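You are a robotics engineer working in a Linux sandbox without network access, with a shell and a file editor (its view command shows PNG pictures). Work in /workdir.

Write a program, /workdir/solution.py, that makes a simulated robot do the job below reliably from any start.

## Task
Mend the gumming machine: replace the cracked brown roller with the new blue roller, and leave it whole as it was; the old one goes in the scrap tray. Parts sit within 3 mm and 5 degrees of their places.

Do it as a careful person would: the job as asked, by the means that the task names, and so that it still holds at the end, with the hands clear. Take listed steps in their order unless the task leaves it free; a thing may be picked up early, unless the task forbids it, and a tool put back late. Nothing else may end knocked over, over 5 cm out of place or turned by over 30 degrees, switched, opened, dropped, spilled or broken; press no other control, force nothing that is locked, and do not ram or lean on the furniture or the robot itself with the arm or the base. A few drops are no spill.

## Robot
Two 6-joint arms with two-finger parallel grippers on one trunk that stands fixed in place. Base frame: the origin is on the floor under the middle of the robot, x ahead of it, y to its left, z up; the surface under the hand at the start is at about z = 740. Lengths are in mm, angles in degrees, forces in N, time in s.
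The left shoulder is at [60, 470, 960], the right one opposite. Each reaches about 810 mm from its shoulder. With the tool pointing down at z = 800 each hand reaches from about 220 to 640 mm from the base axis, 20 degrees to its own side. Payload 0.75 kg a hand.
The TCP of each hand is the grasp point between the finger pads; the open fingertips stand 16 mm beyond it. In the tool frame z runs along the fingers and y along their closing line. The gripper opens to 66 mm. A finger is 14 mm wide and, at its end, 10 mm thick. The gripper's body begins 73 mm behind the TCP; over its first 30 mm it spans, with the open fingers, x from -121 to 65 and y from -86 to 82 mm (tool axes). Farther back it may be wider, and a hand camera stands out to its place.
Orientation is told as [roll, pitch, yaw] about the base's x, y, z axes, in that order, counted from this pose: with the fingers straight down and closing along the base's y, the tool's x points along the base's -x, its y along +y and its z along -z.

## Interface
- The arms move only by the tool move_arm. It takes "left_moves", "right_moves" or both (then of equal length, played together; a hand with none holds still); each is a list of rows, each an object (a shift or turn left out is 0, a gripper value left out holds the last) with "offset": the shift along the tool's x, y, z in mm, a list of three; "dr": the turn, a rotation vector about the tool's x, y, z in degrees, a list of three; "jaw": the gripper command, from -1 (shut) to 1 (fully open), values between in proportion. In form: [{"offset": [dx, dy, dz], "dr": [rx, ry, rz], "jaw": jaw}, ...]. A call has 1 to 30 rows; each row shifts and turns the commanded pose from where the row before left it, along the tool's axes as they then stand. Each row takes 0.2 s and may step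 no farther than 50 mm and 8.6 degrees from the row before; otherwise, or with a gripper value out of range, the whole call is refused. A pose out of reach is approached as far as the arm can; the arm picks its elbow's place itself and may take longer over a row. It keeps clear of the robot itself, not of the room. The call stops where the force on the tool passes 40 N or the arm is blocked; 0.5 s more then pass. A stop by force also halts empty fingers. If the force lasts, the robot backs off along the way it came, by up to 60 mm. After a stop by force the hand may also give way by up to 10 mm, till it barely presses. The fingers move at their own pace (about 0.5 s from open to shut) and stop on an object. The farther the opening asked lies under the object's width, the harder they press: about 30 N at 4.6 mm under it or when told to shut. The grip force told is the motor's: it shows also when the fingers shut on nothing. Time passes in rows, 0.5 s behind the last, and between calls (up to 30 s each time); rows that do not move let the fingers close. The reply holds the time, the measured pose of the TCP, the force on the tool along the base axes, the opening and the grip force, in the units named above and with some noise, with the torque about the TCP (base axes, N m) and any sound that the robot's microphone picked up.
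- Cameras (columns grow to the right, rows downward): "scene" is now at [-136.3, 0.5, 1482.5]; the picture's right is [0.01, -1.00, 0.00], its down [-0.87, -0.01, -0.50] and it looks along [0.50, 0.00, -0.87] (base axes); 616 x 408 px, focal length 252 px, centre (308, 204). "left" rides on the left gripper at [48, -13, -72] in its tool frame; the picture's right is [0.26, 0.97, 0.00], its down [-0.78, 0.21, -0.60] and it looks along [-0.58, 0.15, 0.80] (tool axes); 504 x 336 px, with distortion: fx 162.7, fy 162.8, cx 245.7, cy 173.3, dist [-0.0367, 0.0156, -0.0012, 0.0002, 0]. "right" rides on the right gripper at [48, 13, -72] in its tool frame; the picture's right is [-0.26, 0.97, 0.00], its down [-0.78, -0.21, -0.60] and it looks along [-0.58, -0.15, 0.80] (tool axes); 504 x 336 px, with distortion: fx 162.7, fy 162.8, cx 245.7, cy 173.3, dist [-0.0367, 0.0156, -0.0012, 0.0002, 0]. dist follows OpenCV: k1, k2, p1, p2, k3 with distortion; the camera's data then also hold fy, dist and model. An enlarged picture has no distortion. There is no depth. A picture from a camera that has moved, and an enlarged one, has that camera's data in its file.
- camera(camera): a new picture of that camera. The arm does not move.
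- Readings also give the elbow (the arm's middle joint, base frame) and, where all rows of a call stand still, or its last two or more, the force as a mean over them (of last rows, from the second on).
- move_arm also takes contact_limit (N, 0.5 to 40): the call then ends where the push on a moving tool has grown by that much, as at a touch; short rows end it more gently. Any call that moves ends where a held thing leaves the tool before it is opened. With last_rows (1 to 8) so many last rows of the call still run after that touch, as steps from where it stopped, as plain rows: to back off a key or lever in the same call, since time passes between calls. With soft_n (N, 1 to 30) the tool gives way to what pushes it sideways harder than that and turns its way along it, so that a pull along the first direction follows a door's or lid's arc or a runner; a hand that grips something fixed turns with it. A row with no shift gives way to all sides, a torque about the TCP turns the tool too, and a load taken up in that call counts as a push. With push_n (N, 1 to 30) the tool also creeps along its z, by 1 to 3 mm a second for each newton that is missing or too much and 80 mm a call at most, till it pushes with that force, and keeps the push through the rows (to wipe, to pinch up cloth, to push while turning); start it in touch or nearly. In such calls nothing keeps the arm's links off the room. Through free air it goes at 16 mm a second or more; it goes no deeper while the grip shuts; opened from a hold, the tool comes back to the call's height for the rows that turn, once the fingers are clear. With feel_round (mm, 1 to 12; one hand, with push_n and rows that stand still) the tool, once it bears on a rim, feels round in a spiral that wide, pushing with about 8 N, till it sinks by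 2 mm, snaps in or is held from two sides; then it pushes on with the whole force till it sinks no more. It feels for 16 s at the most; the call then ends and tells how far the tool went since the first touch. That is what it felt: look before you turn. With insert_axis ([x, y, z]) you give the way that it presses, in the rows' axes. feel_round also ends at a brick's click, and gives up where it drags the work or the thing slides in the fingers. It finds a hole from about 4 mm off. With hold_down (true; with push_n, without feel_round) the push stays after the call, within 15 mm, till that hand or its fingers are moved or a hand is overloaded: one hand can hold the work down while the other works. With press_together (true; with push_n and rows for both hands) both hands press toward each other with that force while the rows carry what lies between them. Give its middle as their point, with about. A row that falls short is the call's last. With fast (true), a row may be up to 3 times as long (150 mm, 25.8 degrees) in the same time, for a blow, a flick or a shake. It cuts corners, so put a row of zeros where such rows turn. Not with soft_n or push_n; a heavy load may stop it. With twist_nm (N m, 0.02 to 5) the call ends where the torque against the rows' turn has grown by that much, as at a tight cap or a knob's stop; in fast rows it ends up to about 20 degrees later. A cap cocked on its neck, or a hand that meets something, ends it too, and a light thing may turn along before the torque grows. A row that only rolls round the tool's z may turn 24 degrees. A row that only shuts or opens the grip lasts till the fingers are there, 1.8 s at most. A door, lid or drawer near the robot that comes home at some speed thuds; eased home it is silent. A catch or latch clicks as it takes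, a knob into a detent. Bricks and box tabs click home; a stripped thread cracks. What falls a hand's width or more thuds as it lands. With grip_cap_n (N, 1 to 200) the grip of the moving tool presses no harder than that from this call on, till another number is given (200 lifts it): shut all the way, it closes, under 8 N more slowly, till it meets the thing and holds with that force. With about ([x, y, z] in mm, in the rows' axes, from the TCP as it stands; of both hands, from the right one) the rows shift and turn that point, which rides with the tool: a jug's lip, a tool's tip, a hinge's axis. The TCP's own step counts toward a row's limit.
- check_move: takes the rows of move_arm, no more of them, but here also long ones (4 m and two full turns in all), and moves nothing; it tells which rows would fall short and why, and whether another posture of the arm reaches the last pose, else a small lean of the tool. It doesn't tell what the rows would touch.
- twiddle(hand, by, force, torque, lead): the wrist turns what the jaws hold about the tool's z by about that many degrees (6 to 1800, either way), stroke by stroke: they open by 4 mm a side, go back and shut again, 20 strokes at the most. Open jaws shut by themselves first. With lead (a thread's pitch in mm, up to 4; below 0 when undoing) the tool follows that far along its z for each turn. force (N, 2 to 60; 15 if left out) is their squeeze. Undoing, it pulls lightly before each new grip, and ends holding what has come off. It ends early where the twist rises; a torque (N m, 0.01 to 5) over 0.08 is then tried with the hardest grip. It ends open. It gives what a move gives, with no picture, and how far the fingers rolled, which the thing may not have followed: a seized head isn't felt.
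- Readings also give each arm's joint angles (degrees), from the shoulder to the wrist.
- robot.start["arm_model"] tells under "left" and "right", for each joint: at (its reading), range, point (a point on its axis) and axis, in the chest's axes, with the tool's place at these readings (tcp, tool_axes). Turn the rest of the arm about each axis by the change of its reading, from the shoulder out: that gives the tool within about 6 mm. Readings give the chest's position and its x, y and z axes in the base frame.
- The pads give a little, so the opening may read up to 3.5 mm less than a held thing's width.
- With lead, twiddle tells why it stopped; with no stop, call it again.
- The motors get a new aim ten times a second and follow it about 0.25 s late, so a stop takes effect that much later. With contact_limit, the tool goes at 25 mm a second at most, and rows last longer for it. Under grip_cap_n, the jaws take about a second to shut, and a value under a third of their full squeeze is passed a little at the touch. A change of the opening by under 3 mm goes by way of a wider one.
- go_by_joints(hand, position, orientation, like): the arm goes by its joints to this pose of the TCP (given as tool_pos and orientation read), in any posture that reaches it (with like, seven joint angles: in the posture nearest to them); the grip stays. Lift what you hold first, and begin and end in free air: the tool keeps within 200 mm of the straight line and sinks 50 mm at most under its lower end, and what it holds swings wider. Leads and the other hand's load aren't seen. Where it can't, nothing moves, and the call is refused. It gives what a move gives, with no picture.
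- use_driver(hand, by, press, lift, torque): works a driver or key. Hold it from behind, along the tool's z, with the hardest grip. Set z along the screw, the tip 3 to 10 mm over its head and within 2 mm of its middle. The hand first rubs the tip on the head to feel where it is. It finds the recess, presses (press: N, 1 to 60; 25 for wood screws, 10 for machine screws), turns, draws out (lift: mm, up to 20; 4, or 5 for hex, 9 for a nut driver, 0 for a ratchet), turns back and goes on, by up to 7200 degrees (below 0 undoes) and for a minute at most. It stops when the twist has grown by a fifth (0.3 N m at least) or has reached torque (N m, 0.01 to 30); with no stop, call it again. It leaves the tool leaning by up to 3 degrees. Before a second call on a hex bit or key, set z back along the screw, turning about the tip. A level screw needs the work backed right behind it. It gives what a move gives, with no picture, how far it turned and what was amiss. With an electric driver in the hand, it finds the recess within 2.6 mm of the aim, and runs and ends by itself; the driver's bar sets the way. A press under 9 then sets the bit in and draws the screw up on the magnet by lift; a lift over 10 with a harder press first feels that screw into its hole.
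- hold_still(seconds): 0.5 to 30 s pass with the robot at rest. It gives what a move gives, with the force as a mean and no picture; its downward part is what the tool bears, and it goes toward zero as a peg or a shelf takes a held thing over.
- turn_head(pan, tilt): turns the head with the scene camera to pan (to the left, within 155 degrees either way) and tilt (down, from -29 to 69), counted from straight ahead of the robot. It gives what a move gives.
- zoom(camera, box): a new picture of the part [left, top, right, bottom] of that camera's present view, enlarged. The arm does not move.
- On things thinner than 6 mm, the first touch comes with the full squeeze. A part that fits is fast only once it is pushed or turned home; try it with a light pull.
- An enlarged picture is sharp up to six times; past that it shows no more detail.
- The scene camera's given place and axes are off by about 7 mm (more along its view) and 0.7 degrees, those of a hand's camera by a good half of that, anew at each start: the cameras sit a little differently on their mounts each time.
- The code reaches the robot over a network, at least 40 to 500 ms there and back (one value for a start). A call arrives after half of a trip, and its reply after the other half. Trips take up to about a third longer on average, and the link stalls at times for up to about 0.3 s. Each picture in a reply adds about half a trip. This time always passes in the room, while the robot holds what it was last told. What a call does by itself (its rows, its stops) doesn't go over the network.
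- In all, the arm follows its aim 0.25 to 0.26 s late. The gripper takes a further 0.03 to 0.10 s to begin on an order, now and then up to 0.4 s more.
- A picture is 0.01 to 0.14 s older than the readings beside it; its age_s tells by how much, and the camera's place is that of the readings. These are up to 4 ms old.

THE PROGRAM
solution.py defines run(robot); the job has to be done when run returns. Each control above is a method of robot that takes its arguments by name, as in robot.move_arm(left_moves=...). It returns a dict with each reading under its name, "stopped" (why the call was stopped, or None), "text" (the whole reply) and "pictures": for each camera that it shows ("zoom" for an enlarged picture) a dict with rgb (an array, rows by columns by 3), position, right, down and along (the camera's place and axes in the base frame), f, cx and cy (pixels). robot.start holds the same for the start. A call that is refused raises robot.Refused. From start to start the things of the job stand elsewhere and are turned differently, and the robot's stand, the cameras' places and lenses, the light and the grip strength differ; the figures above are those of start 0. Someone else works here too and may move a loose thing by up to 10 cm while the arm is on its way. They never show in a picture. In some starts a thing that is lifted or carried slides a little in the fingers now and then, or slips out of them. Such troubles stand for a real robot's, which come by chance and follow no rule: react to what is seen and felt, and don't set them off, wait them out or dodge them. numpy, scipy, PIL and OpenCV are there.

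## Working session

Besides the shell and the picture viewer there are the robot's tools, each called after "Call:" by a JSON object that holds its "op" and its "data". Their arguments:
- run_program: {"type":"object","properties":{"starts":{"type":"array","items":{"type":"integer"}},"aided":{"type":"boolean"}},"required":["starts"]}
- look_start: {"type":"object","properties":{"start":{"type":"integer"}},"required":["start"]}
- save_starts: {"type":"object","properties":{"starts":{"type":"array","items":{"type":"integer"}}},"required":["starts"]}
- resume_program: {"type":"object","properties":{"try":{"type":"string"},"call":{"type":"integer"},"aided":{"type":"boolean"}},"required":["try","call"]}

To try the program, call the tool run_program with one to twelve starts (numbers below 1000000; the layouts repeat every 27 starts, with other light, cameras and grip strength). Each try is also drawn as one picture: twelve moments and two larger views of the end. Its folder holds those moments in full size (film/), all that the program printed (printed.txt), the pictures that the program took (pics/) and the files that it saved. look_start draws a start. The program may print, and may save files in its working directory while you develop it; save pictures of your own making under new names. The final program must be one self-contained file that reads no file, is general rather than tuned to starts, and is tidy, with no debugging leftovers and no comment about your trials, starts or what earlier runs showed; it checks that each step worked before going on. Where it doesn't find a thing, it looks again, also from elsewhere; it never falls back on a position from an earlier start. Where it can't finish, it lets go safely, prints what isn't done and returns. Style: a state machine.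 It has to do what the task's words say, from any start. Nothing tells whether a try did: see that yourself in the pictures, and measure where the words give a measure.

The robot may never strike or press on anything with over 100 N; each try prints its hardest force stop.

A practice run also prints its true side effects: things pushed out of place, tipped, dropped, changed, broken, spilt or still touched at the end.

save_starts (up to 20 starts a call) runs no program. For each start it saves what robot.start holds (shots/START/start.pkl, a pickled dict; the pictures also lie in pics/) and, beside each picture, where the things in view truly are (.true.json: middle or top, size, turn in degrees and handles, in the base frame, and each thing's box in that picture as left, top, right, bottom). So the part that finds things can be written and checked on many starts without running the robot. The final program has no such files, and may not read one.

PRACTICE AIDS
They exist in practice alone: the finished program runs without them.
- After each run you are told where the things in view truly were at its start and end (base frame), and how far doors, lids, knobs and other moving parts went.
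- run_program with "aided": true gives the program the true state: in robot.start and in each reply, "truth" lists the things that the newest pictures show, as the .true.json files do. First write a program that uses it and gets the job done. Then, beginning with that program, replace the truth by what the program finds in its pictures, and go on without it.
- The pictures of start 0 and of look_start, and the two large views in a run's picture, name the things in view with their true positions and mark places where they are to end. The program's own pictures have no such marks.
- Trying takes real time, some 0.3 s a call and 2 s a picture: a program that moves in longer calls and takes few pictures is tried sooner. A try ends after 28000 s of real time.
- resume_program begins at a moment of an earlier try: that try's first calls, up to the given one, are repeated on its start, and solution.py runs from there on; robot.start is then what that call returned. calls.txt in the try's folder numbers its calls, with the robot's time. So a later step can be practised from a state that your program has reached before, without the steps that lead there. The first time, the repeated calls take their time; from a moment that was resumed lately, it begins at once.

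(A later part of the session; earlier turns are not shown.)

```bash
cd /workdir/dev; cat devlog.py stop_choose.py a24.py off2.py maps.py util.py fs.py; ls /workdir /workdir/tries 2>/dev/null | head -80
```

```text
import pickle, time, traceback, os
np.set_printoptions(precision=1, suppress=True, linewidth=220)
_L = open('log.txt', 'w'); _S = dict(n=0, truth={}, draws=0, t=0, log=[], views=[])
def note(*a): print(_S['n'], *a, file=_L, flush=True)
_print = print
class Logged:
    def __init__(s, robot): s.r, s.start, s.Refused = robot, robot.start, robot.Refused
    def __getattr__(s, name):
        def call(**kw):
            r = getattr(s.r, name)(**kw); _S['n'] += 1
            _S['log'].append((name, kw, {k: v for k, v in r.items() if k not in ('pictures', 'text')}))
            if r.get('truth'): _S['truth'] = r['truth']
            if r.get('stopped'): note('STOP', r['stopped'])
            if r.get('heard'): note('HEARD', r['heard'])
            return r
        return call
def save_fit(fit, tag):
    n = 0; ids = []
    for v in fit.views:
        im = np.clip(v.rgb * [200, 185, 165], 0, 255).astype(np.uint8).copy()
        for e in getattr(fit, 'sets', []):
            if e.view is v:
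                for i, (p, r) in enumerate(zip(e.pixel, e.run)):
                    good = fit.quality[n + i] > .12 and abs(fit.miss[n + i]) < 1.5
                    c = (0, 255, 0) if good else (0, 120, 255) if e.hidden[i] else (255, 0, 255)
                    a, b = (p - .25 * r) * 16, (p + .25 * r) * 16
                    cv2.line(im, tuple(a.astype(int)), tuple(b.astype(int)), c, 1, cv2.LINE_AA, 4)
                n += len(e.pixel)
        cv2.putText(im, tag, (4, 16), 0, .5, (255, 255, 0), 1)
        cv2.imwrite('fit%03d.jpg' % _S['draws'], im[..., ::-1]); ids.append(_S['draws']); _S['draws'] += 1
    return ids
TRUE = {'blue roller': 'new blue roller', 'brown roller': 'cracked brown roller', 'steel roller': 'steel roller', 'pipe': 'gum pipe', 'left cap': 'keeper cap', 'right cap': 'keeper cap', 'tray': 'scrap tray', 'rest': 'roller rest'}
def vs_truth(name, T, M):
    ts = [t for t in _S['truth'] if t['name'] == TRUE.get(name)]
    if not ts or 'M' not in _S: return ''
    p = apply(inv(M), T[:3, 3]) + _S['M']
    t = min(ts, key=lambda t: np.linalg.norm(t['centre'] - p))
    if name == 'tray': return 'err%s' % np.r_[(p - t['centre'])[:2], wrap(yaw_of(T) - yaw_of(M) - t['yaw'], 180)]
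    return 'err%s' % np.r_[p - t['centre'], wrap(yaw_of(T) - yaw_of(M) - 90 - t['yaw'], 180)]
_fit_init = Fit.__init__
def _init(self, *a, **k):
    t = time.process_time(); _fit_init(self, *a, **k)
    ids = save_fit(self, '%d %s %s' % (_S['n'], _S.get('state'), self.fitted[0]))
    n = self.fitted[0]
    note('  fit', ids, n, 'sc %.2f' % self.score, ' '.join('%s%.2f/%d' % (k[:3], v, self.count[k]) for k, v in self.support.items() if self.count[k] > 3), 'x', self.x,
         vs_truth(n, self.frames[n], self.frames['machine']) if 'machine' in self.frames else '', '%.1fs' % (time.process_time() - t))
Fit.__init__ = _init
_nudge = Drive.nudge
def nudge(self, goal, share=0.7, gain=0.2):
    _nudge(self, goal, share, gain); J = _S['job']; M = inv(J.world.poses['machine'])
    T = M @ (self.tool @ self.grip if self.held else self.tool)
    note('   ', 'creep' if gain == 0 else 'nudge', T[:3, 3], 'miss', gap(goal, self.read), 'F', self.force, 'lift %.1f' % self.lift, 'op', self.opening)
Drive.nudge = nudge
def _wrap(name):
    f = getattr(Job, name)
    def g(self):
        _S['state'] = name; m = self.move
        note(name.upper(), (m.name, m.hand.side) if m and name not in ('survey', 'choose') else ''); t = time.process_time()
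        try: r = f(self)
        except Setback as e: note('SETBACK', e); raise
        W = self.world; M = inv(W.poses['machine']) if 'machine' in W.poses else None
        if name == 'choose' and r and self.move:
            m = self.move; d = lambda T: np.r_[(M @ T)[:3, 3], yaw_of(T), np.degrees(np.arcsin((M @ T)[:2, 2]))]
            note(' move', m.name, m.hand.side, 'cost %.1f' % m.cost, 'take', d(W.poses[m.name] @ m.taken @ m.grip), 'put', d(m.place @ m.grip), '%.1fs' % (time.process_time() - t))
        if name == 'survey':
            for n, T in W.poses.items():
                if n != 'machine': note('  pose', n, (M @ T)[:3, 3], '%.1f' % yaw_of(T), vs_truth(n, T, W.poses['machine']))
            _S.setdefault('maps', []).append((dict(W.poses), W.bench.copy(), W.clutter.astype(np.uint16)))
        if name in _S.get('stop', ()): return None
        return r
    g.__name__ = name; setattr(Job, name, g)
for _n in [n for n in 'prepare calibrate survey search choose reach grasp lift carry lay align insert release recover set_aside give_up'.split() if hasattr(Job, n)]: _wrap(_n)
def run(robot):
    for t in robot.start.get('truth', []):
        if t['name'] == 'steel roller': _S['M'] = np.array(t['centre']) - [0, 0, 79]
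    J = _S['job'] = Job(Logged(robot))
    try: J.run()
    except Exception: note(traceback.format_exc()); print(traceback.format_exc()[-600:])
    finally:
        pickle.dump(dict(log=_S['log'], maps=_S.get('maps', [])[:1], faults={s: h.faults for s, h in J.hands.items()}), open('log.pkl', 'wb'))
        print('calls', _S['n'], 'cpu %.0f' % time.process_time())
_S['stop']=('choose',)
exec(open('off2.py').read())
from maps import mapim
import time
def setup(run,s):
    W,P=world_of(run,s); t=truth(s); M=W.poses['machine']; c=np.array(t['steel roller']['centre'])-[0,0,79]
    z=[p for p in P if 'zoom' in p['file']]; wide=view_of(W,z[6])
    W.robot.queue=z[7:]
    W.poses['tray']=M@flat(*(np.array(t['scrap tray']['centre'])-c)[:2],0,t['scrap tray']['yaw'])
    W.poses['rest']=M@flat(*(np.array(t['roller rest']['centre'])-c)[:2],0,t['roller rest']['yaw']+90)
    b=t['new blue roller']; g=M@flat(*(np.array(b['centre'])-c),b['yaw']+90)
    W.confirm('blue roller',g,wide,(1,1,0.5,4,0,1),0.3)
    W.poses['blue roller']=W.borne('blue roller',W.camera('scene'))
    W.map_bench(wide); return W
def play(W,verbose=True):
    M=inv(W.poses['machine']); d=lambda T: np.r_[(M@T)[:3,3],yaw_of(T),np.degrees(np.arcsin((M@T)[2,:2]))].round().astype(int)
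    extra=[]; out=[]; booked={}
    for k in range(16):
        name=W.next_part()
        if name is None: break
        over=sorted((o for o in PARTS if W.covers(o,name)),key=lambda o:W.poses[o][2,3])
        t=time.process_time(); m=plan(W,over[-1] if over else name,not over,booked)
        if not m: out.append('FAIL %s'%(over[-1] if over else name)); break
        if verbose: print('  %-12s %-5s %4.1f'%(m.name,m.hand.side,m.cost),d(W.poses[m.name]@m.taken@m.grip),d(m.place@m.grip),'%.1fs'%(time.process_time()-t))
        out.append('%s%s:%.0f'%(m.name[:2],m.hand.side[0].upper(),m.cost))
        if not W.in_machine(m.name) or True: W.poses[m.name]=m.place
        if not W.in_machine(m.name): extra.append((m.name,m.place))
    return out,extra
if __name__=='__main__':
    ims=[]
    for a in sys.argv[2:]:
        run,s=map(int,a.split(':')); W=setup(run,s); p0=dict(W.poses); t=time.process_time(); out,extra=play(W,sys.argv[1]=='v'); print(s,' '.join(out),'%.0fs'%(time.process_time()-t),flush=True)
        class D(dict):
            def items(self): return extra
        im=mapim(p0,W.bench,W.clutter,D()); cv2.putText(im,str(s),(4,20),0,.6,(0,255,0),2); ims.append(im)
    tile(ims,3)
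import sys,pickle,glob,numpy as np,cv2
from util import *
for f in ('p1_geometry','p2_shapes','p3_models','p4_vision','p5_arm','p6_hand','p7_world','p8_plan'): exec(open(f'/workdir/dev/{f}.py').read(),globals())
np.set_printoptions(precision=1,suppress=True,linewidth=200)
class Fake:
    def __init__(s,start): s.start=pickle.load(open(f'/workdir/shots/{start%27}/start.pkl','rb')); s.queue=[]
    def zoom(s,**k): return {'pictures':{'zoom':s.queue.pop(0)}}
def world_of(run,start):
    "World with machine found, from the first pictures of a run"
    P=pics(run,start); r=Fake(start); hands={s:Hand(r,s) for s in ('left','right')}
    for h in hands.values(): h.read=pose((240,-h.sign*470,1060),POINTING_DOWN)
    W=World(r,hands); i=[k for k,p in enumerate(P) if 'scene' in p['file']][-1]
    W.lens=View(P[i],'scene',1); r.queue=P[i+1:i+3]
    assert W.find_machine()
    return W,P
def view_of(W,p,cam='scene'): return View(p,cam,W.bench_colour(cam,p))
import sys,pickle,glob,numpy as np,cv2
from util import tile
for f in ('p1_geometry','p2_shapes','p3_models','p4_vision','p5_arm','p6_hand','p7_world','p8_plan'): exec(open(f'/workdir/dev/{f}.py').read())
def mapim(poses,bench,clutter,extra={}):
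    im=np.zeros(bench.shape+(3,),np.uint8); im[bench>0]=(200,185,160); im[clutter>0]=(120,60,120); im[clutter>100]=(255,0,255)
    col=dict(green=(60,130,110),metal=(150,150,150),chrome=(150,150,150),brown=(100,60,20),blue=(30,80,230),brass=(200,150,0),white=(255,255,255),red=(230,30,30),wood=(220,160,80),yellow=(240,210,0))
    for n,T in [*poses.items(),*extra.items()]:
        for s in SHAPES[n].solids:
            i,j=cell_of(apply(T,s.corners)); cv2.fillConvexPoly(im,cv2.convexHull(np.c_[j,i].astype(np.int32)),col[s.material])
    return im[::-1,::-1].copy()
if __name__=='__main__':
    ims=[]
    for d in sorted(glob.glob(f'/workdir/runs/{int(sys.argv[1]):03d}_*')):
        m=pickle.load(open(d+'/log.pkl','rb'))['maps']
        if m: im=mapim(*m[0]); cv2.putText(im,d.split('_')[-1],(4,20),0,.6,(0,255,0),2); ims.append(im)
    tile(ims,int(sys.argv[2]))
import json, glob, numpy as np, cv2
from PIL import Image
def rundir(n, start=None):
    g = sorted(glob.glob(f'/workdir/runs/{n:03d}_*'))
    return g[0]
def load(n, i, name='*'):
    f = glob.glob(f'{rundir(n)}/pics/{i:03d}_{name}.png')[0]
    d = json.load(open(f[:-4] + '.json'))
    d = {k: (np.array(v) if isinstance(v, list) else v) for k, v in d.items()}
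    d['rgb'] = np.array(Image.open(f).convert('RGB'))
    return d
def tile(ims, cols, out='/workdir/pics/sheet.png'):
    H = max(i.shape[0] for i in ims); W = max(i.shape[1] for i in ims)
    o = np.zeros((H * ((len(ims) + cols - 1) // cols), W * cols, 3), np.uint8)
    for k, i in enumerate(ims): o[k // cols * H:k // cols * H + i.shape[0], k % cols * W:k % cols * W + i.shape[1]] = i
    Image.fromarray(o).save(out)
def pics(run, start):
    d = glob.glob(f'/workdir/runs/{run:03d}_start{start}')[0]
    out = []
    for f in sorted(glob.glob(d + '/pics/*.png'), key=lambda f: int(f.split('/')[-1].split('_')[0])):
        p = {k: (np.array(v) if isinstance(v, list) else v) for k, v in json.load(open(f[:-4] + '.json')).items()}
        p['rgb'] = np.array(Image.open(f).convert('RGB')); p['file'] = f.split('/')[-1][:-4]
        out.append(p)
    return out
def truth(start):
    return {x['name']: x for x in json.load(open(f'/workdir/shots/{start % 27}/pics/000_scene.true.json'))['things']}
def draw(fit, k=0, up=1.0):
    n = 0
    for e in fit.sets:
        if e.view is fit.views[k]: break
        n += len(e.pixel)
    v = fit.views[k]
    im = np.clip(v.rgb * [200, 185, 165], 0, 255).astype(np.uint8)
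    im = cv2.resize(im, None, fx=up, fy=up, interpolation=cv2.INTER_CUBIC)
    if not fit.sets or e.view is not v: return im
    for i, (p, r) in enumerate(zip(e.pixel, e.run)):
        good = fit.quality[n + i] > .12 and abs(fit.miss[n + i]) < 1.5
        c = (0, 255, 0) if good else (0, 120, 255) if e.hidden[i] else (255, 0, 255)
        a, b = ((p + .5 - .25 * r) * up - .5) * 16, ((p + .5 + .25 * r) * up - .5) * 16
        cv2.line(im, tuple(a.astype(int)), tuple(b.astype(int)), c, 1, cv2.LINE_AA, 4)
    return im
import sys,glob,cv2,numpy as np
from util import tile
run,start,cols,scale=int(sys.argv[1]),sys.argv[2],int(sys.argv[3]),float(sys.argv[4])
d=f'/workdir/runs/{run:03d}_start{start}'; ims=[]
for a in sys.argv[5:]:
    if a[0]=='p': fs=glob.glob(f'{d}/pics/{int(a[1:]):03d}_*.png')
    elif '-' in a: fs=[f'{d}/fit{i:03d}.jpg' for i in range(int(a.split('-')[0]),int(a.split('-')[1])+1)]
    else: fs=[f'{d}/fit{int(a):03d}.jpg']
    for f in fs:
        im=cv2.imread(f)
        if im is None: continue
        im=cv2.resize(im[...,::-1],(int(504*scale),int(334*scale)),interpolation=cv2.INTER_AREA if scale<1 else cv2.INTER_CUBIC)
        cv2.putText(im,f.split('/')[-1][:6],(4,im.shape[0]-5),0,.45,(0,255,255),1); ims.append(im)
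tile(ims,cols)
/workdir:
dev
pics
runs
shots
solution.py
start0
```

View /workdir/start0/pics/000_scene.png

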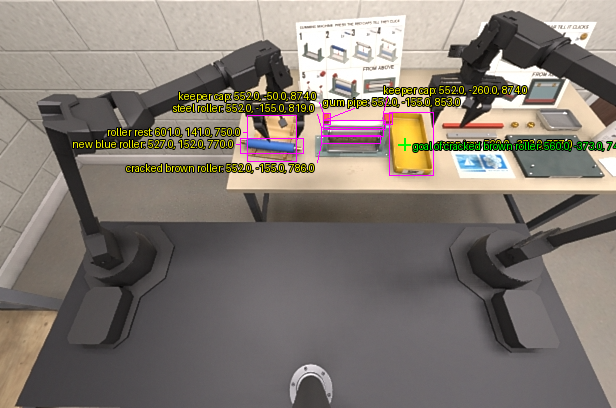

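```bash
cd /workdir; ls runs; ls runs/014_start2 | head -20; tail -150 runs/014_start2/log.txt | cut -c1-220 | grep -v nudge | head -120
```

```text
002_start0
003_start2
004_start2
005_start1
005_start10
005_start17
005_start18
005_start3
005_start6
005_start7
005_start9
006_start12
006_start2
007_start6
007_start7
008_start2
009_start2
009_start7
010_start2
011_start2
012_start2
013_start2
014_start2
015_start0
015_start1
015_start10
015_start3
015_start4
015_start5
015_start6
015_start7
015_start8
015_start9
calls.txt
film
film.png
fit000.jpg
fit001.jpg
fit002.jpg
fit003.jpg
fit004.jpg
fit005.jpg
fit006.jpg
fit007.jpg
fit008.jpg
fit009.jpg
fit010.jpg
fit011.jpg
fit012.jpg
fit013.jpg
fit014.jpg
fit015.jpg
fit016.jpg
1677 CHOOSE 
1677 SETBACK no way is free to go on with the pipe
1677 RECOVER 
1677 SURVEY 
1678   fit [756] tray sc 0.54 tra0.55/120 x [ 0. -0.  0.] err[-3.7  1.5 -0.3] 0.5s
1678   fit [757] rest sc 0.69 res0.70/141 x [-0.  0.  0.] err[  0.1  -0.3 -10.   -0.6] 0.6s
1678   fit [758] brown roller sc 0.25 bro0.27/18 x [-0.   0.4 -0. ] err[-1.8 -0.3  0.4  0. ] 0.5s
1678   fit [759] brown roller sc 0.25 bro0.28/18 x [-0.   0.4 -0. ] err[-1.8 -0.3  0.4  0. ] 0.6s
1679   fit [760] brown roller sc 0.63 bro0.64/126 x [10.7 -1.5 -4.1  1.1  0.5] err[ 1.2 -2.3 -4.1  0.3] 0.8s
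1679   fit [761] brown roller sc 0.60 bro0.61/128 x [-0.1 -0.2 -0.1 -0.1 -0.1] err[-2.2 -0.3  0.4  0. ] 0.7s
1679   fit [762] pipe sc 0.76 pip0.79/61 x [ 0.  0. -0.] err[ 1.7 -0.2  0.   1.2] 0.9s
1679   fit [763] left cap sc 0.64 lef0.72/15 x [0. 0. 0.] err[-0.7 -0.3  0.   0.6] 0.6s
1679   fit [764] right cap sc 0.74 rig0.85/13 x [ 0.  0. -0.] err[-1.5  0.5  0.   0.3] 0.6s
1679   pose brown roller [ -38.2 -228.3   22.4] -89.8 err[-2.2 -0.3  0.4  0. ]
1679   pose steel roller [ 0.  -1.8 78.7] 0.2 err[-1.  -2.8  0.7  0. ]
1679   pose pipe [-145.3  316.8    9. ] -12.6 err[ 1.7 -0.2  0.   1.2]
1679   pose left cap [-128.7  152.7   12. ] -29.2 err[-0.7 -0.3  0.   0.6]
1679   pose right cap [-88.5   6.5  12. ] -89.5 err[-1.5  0.5  0.   0.3]
1679   pose tray [ -29.7 -236.5    0. ] -91.1 err[-3.7  1.5 -0.3]
1679   pose rest [-19.9 297.7   0. ] -16.4 err[  0.1  -0.3 -10.   -0.6]
1679   pose blue roller [-0.  -0.2 46. ] 0.2 err[-0.  -0.2  0.   0. ]
1679 CHOOSE 
1679 SETBACK no way is free to go on with the pipe
1679 RECOVER 
1679 SURVEY 
1680   fit [765] tray sc 0.55 tra0.55/120 x [-0.  0. -0.] err[-3.7  1.5 -0.3] 0.5s
1680   fit [766] rest sc 0.70 res0.71/141 x [-0. -0.  0.] err[  0.1  -0.3 -10.   -0.6] 0.6s
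1680   fit [767] brown roller sc 0.24 bro0.26/18 x [-0.1  0.4 -0. ] err[-1.9 -0.2  0.4  0. ] 0.6s
1680   fit [768] brown roller sc 0.24 bro0.26/18 x [-0.   0.4 -0. ] err[-1.9 -0.2  0.4  0. ] 0.4s
1681   fit [769] brown roller sc 0.64 bro0.65/126 x [10.7 -1.5 -4.1  1.1  0.5] err[ 1.2 -2.3 -4.1  0.3] 0.7s
1681   fit [770] brown roller sc 0.59 bro0.60/128 x [-0.1 -0.2 -0.1 -0.1 -0.1] err[-2.2 -0.3  0.4  0.1] 0.7s
1681   fit [771] pipe sc 0.77 pip0.79/61 x [-0. -0.  0.] err[ 1.7 -0.2  0.   1.2] 0.6s
1681   fit [772] left cap sc 0.64 lef0.73/15 x [ 0. -0.  0.] err[-0.7 -0.3  0.   0.6] 0.4s
1681   fit [773] right cap sc 0.74 rig0.85/13 x [-0.  0. -0.] err[-1.5  0.5  0.   0.3] 0.4s
1681   pose brown roller [ -38.2 -228.3   22.4] -89.7 err[-2.2 -0.3  0.4  0.1]
1681   pose steel roller [ 0.  -1.8 78.7] 0.2 err[-1.  -2.8  0.7  0. ]
1681   pose pipe [-145.3  316.8    9. ] -12.6 err[ 1.7 -0.2  0.   1.2]
1681   pose left cap [-128.7  152.7   12. ] -29.2 err[-0.7 -0.3  0.   0.6]
1681   pose right cap [-88.5   6.5  12. ] -89.5 err[-1.5  0.5  0.   0.3]
1681   pose tray [ -29.7 -236.5    0. ] -91.1 err[-3.7  1.5 -0.3]
1681   pose rest [-19.9 297.7   0. ] -16.4 err[  0.1  -0.3 -10.   -0.6]
1681   pose blue roller [-0.  -0.2 46. ] 0.2 err[-0.  -0.2  0.   0. ]
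1681 CHOOSE 
1681 SETBACK no way is free to go on with the pipe
1681 RECOVER 
1681 SURVEY 
1682   fit [774] tray sc 0.54 tra0.55/120 x [-0. -0. -0.] err[-3.7  1.5 -0.3] 0.6s
1682   fit [775] rest sc 0.71 res0.72/141 x [ 0.  0. -0.] err[  0.1  -0.3 -10.   -0.6] 0.8s
1682   fit [776] brown roller sc 0.25 bro0.28/18 x [-0.   0.4 -0.1] err[-1.9 -0.2  0.4  0. ] 0.6s
1682   fit [777] brown roller sc 0.25 bro0.28/18 x [-0.   0.4 -0. ] err[-1.8 -0.2  0.4  0. ] 0.6s
1683   fit [778] brown roller sc 0.64 bro0.65/126 x [10.8 -1.4 -4.3  1.2  0.5] err[ 1.4 -2.3 -4.3  0.3] 0.7s
1683   fit [779] brown roller sc 0.60 bro0.61/128 x [-0.1 -0.2 -0.1 -0.1 -0.1] err[-2.2 -0.3  0.4  0.1] 0.6s
1683   fit [780] pipe sc 0.77 pip0.79/61 x [-0. -0.  0.] err[ 1.7 -0.2  0.   1.2] 0.5s
1683   fit [781] left cap sc 0.65 lef0.73/15 x [-0.  0.  0.] err[-0.7 -0.3  0.   0.6] 0.3s
1683   fit [782] right cap sc 0.74 rig0.85/13 x [-0. -0. -0.] err[-1.5  0.5  0.   0.3] 0.3s
1683   pose brown roller [ -38.2 -228.3   22.4] -89.8 err[-2.2 -0.3  0.4  0.1]
1683   pose steel roller [ 0.  -1.8 78.7] 0.2 err[-1.  -2.8  0.7  0. ]
1683   pose pipe [-145.3  316.8    9. ] -12.6 err[ 1.7 -0.2  0.   1.2]
1683   pose left cap [-128.7  152.7   12. ] -29.2 err[-0.7 -0.3  0.   0.6]
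1683   pose right cap [-88.5   6.5  12. ] -89.5 err[-1.5  0.5  0.   0.3]
1683   pose tray [ -29.7 -236.5    0. ] -91.1 err[-3.7  1.5 -0.3]
1683   pose rest [-19.9 297.7   0. ] -16.4 err[  0.1  -0.3 -10.   -0.6]
1683   pose blue roller [-0.  -0.2 46. ] 0.2 err[-0.  -0.2  0.   0. ]
1683 CHOOSE 
1683 SETBACK no way is free to go on with the pipe
1683 RECOVER 
1683 SURVEY 
1684   fit [783] tray sc 0.54 tra0.55/120 x [-0.  0. -0.] err[-3.7  1.6 -0.3] 0.5s
1684   fit [784] rest sc 0.71 res0.72/140 x [ 0. -0.  0.] err[  0.1  -0.3 -10.   -0.6] 0.6s
1684   fit [785] brown roller sc 0.24 bro0.27/18 x [-0.   0.4 -0. ] err[-1.8 -0.3  0.4  0. ] 0.5s
1684   fit [786] brown roller sc 0.24 bro0.27/18 x [-0.   0.4 -0. ] err[-1.8 -0.3  0.4  0. ] 0.6s
1685   fit [787] brown roller sc 0.64 bro0.65/126 x [10.7 -1.5 -4.1  1.1  0.5] err[ 1.2 -2.2 -4.1  0.3] 0.6s
1685   fit [788] brown roller sc 0.58 bro0.59/128 x [-0.1 -0.2 -0.1 -0.1 -0.1] err[-2.2 -0.3  0.4  0.1] 0.5s
1685   fit [789] pipe sc 0.77 pip0.79/61 x [-0. -0.  0.] err[ 1.7 -0.2  0.   1.2] 0.5s
1685   fit [790] left cap sc 0.65 lef0.73/15 x [ 0. -0.  0.] err[-0.7 -0.3  0.   0.6] 0.3s
1685   fit [791] right cap sc 0.74 rig0.85/13 x [ 0. -0. -0.] err[-1.5  0.5  0.   0.3] 0.3s
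1685   pose brown roller [ -38.2 -228.3   22.4] -89.8 err[-2.2 -0.3  0.4  0.1]
1685   pose steel roller [ 0.  -1.8 78.7] 0.2 err[-1.  -2.8  0.7  0. ]
1685   pose pipe [-145.3  316.8    9. ] -12.6 err[ 1.7 -0.2  0.   1.2]
1685   pose left cap [-128.7  152.7   12. ] -29.2 err[-0.7 -0.3  0.   0.6]
1685   pose right cap [-88.5   6.5  12. ] -89.5 err[-1.5  0.5  0.   0.3]
1685   pose tray [ -29.7 -236.4    0. ] -91.1 err[-3.7  1.6 -0.3]
1685   pose rest [-19.9 297.7   0. ] -16.4 err[  0.1  -0.3 -10.   -0.6]
1685   pose blue roller [-0.  -0.2 46. ] 0.2 err[-0.  -0.2  0.   0. ]
1685 CHOOSE 
1685 SETBACK no way is free to go on with the pipe
1685 RECOVER 
1685 SURVEY 
1686   fit [792] tray sc 0.54 tra0.55/120 x [ 0. -0.  0.] err[-3.7  1.5 -0.3] 0.4s
1686   fit [793] rest sc 0.70 res0.71/141 x [-0.1 -0.   0. ] err[  0.   -0.3 -10.   -0.6] 0.6s
1686   fit [794] brown roller sc 0.25 bro0.27/18 x [-0.   0.4 -0. ] err[-1.8 -0.2  0.4  0. ] 0.5s
1686   fit [795] brown roller sc 0.25 bro0.28/18 x [-0.   0.4 -0. ] err[-1.8 -0.2  0.4  0. ] 0.5s
1687   fit [796] brown roller sc 0.64 bro0.65/126 x [10.8 -1.4 -4.3  1.2  0.5] err[ 1.3 -2.3 -4.3  0.3] 0.6s
1687   fit [797] brown roller sc 0.60 bro0.61/128 x [-0.1 -0.2 -0.1 -0.1 -0.1] err[-2.2 -0.3  0.4  0.1] 0.6s
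1687   fit [798] pipe sc 0.77 pip0.79/61 x [ 0.  0. -0.] err[ 1.7 -0.2  0.   1.2] 0.6s
1687   fit [799] left cap sc 0.65 lef0.73/15 x [-0. -0.  0.] err[-0.7 -0.3  0.   0.6] 0.3s
1687   fit [800] right cap sc 0.74 rig0.85/13 x [-0.  0. -0.] err[-1.5  0.5  0.   0.3] 0.3s
1687   pose brown roller [ -38.2 -228.3   22.4] -89.8 err[-2.2 -0.3  0.4  0.1]
1687   pose steel roller [ 0.  -1.8 78.7] 0.2 err[-1.  -2.8  0.7  0. ]
1687   pose pipe [-145.3  316.8    9. ] -12.6 err[ 1.7 -0.2  0.   1.2]
1687   pose left cap [-128.7  152.7   12. ] -29.2 err[-0.7 -0.3  0.   0.6]
1687   pose right cap [-88.5   6.5  12. ] -89.5 err[-1.5  0.5  0.   0.3]
1687   pose tray [ -29.7 -236.5    0. ] -91.1 err[-3.7  1.5 -0.3]
1687   pose rest [-20.  297.7   0. ] -16.4 err[  0.   -0.3 -10.   -0.6]
1687   pose blue roller [-0.  -0.2 46. ] 0.2 err[-0.  -0.2  0.   0. ]
1687 CHOOSE 
1687 SETBACK no way is free to go on with the pipe
1687 RECOVER 
1687 SURVEY 
1688   fit [801] tray sc 0.54 tra0.55/120 x [ 0.  0. -0.] err[-3.7  1.5 -0.3] 0.5s
1688   fit [802] rest sc 0.70 res0.71/141 x [ 0.  0. -0.] err[  0.1  -0.2 -10.   -0.6] 0.7s
1688   fit [803] brown roller sc 0.25 bro0.28/18 x [-0.   0.4 -0. ] err[-1.8 -0.2  0.4  0. ] 0.8s
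1688   fit [804] brown roller sc 0.24 bro0.27/18 x [-0.1  0.4 -0.1] err[-1.9 -0.2  0.4 -0. ] 0.6s
1689   fit [805] brown roller sc 0.64 bro0.65/126 x [10.7 -1.4 -4.2  1.1  0.5] err[ 1.3 -2.3 -4.2  0.3] 0.6s
1689   fit [806] brown roller sc 0.59 bro0.60/128 x [-0.1 -0.2 -0.1 -0.1 -0.1] err[-2.2 -0.3  0.4  0.1] 0.7s
1689   fit [807] pipe sc 0.77 pip0.79/61 x [ 0. -0. -0.] err[ 1.7 -0.2  0.   1.2] 0.5s
1689   fit [808] left cap sc 0.64 lef0.73/15 x [0. 0. 0.] err[-0.7 -0.3  0.   0.6] 0.3s
1689   fit [809] right cap sc 0.74 rig0.85/13 x [-0.  0. -0.] err[-1.5  0.5  0.   0.3] 0.3s
1689   pose brown roller [ -38.2 -228.3   22.4] -89.8 err[-2.2 -0.3  0.4  0.1]
1689   pose steel roller [ 0.  -1.8 78.7] 0.2 err[-1.  -2.8  0.7  0. ]
```

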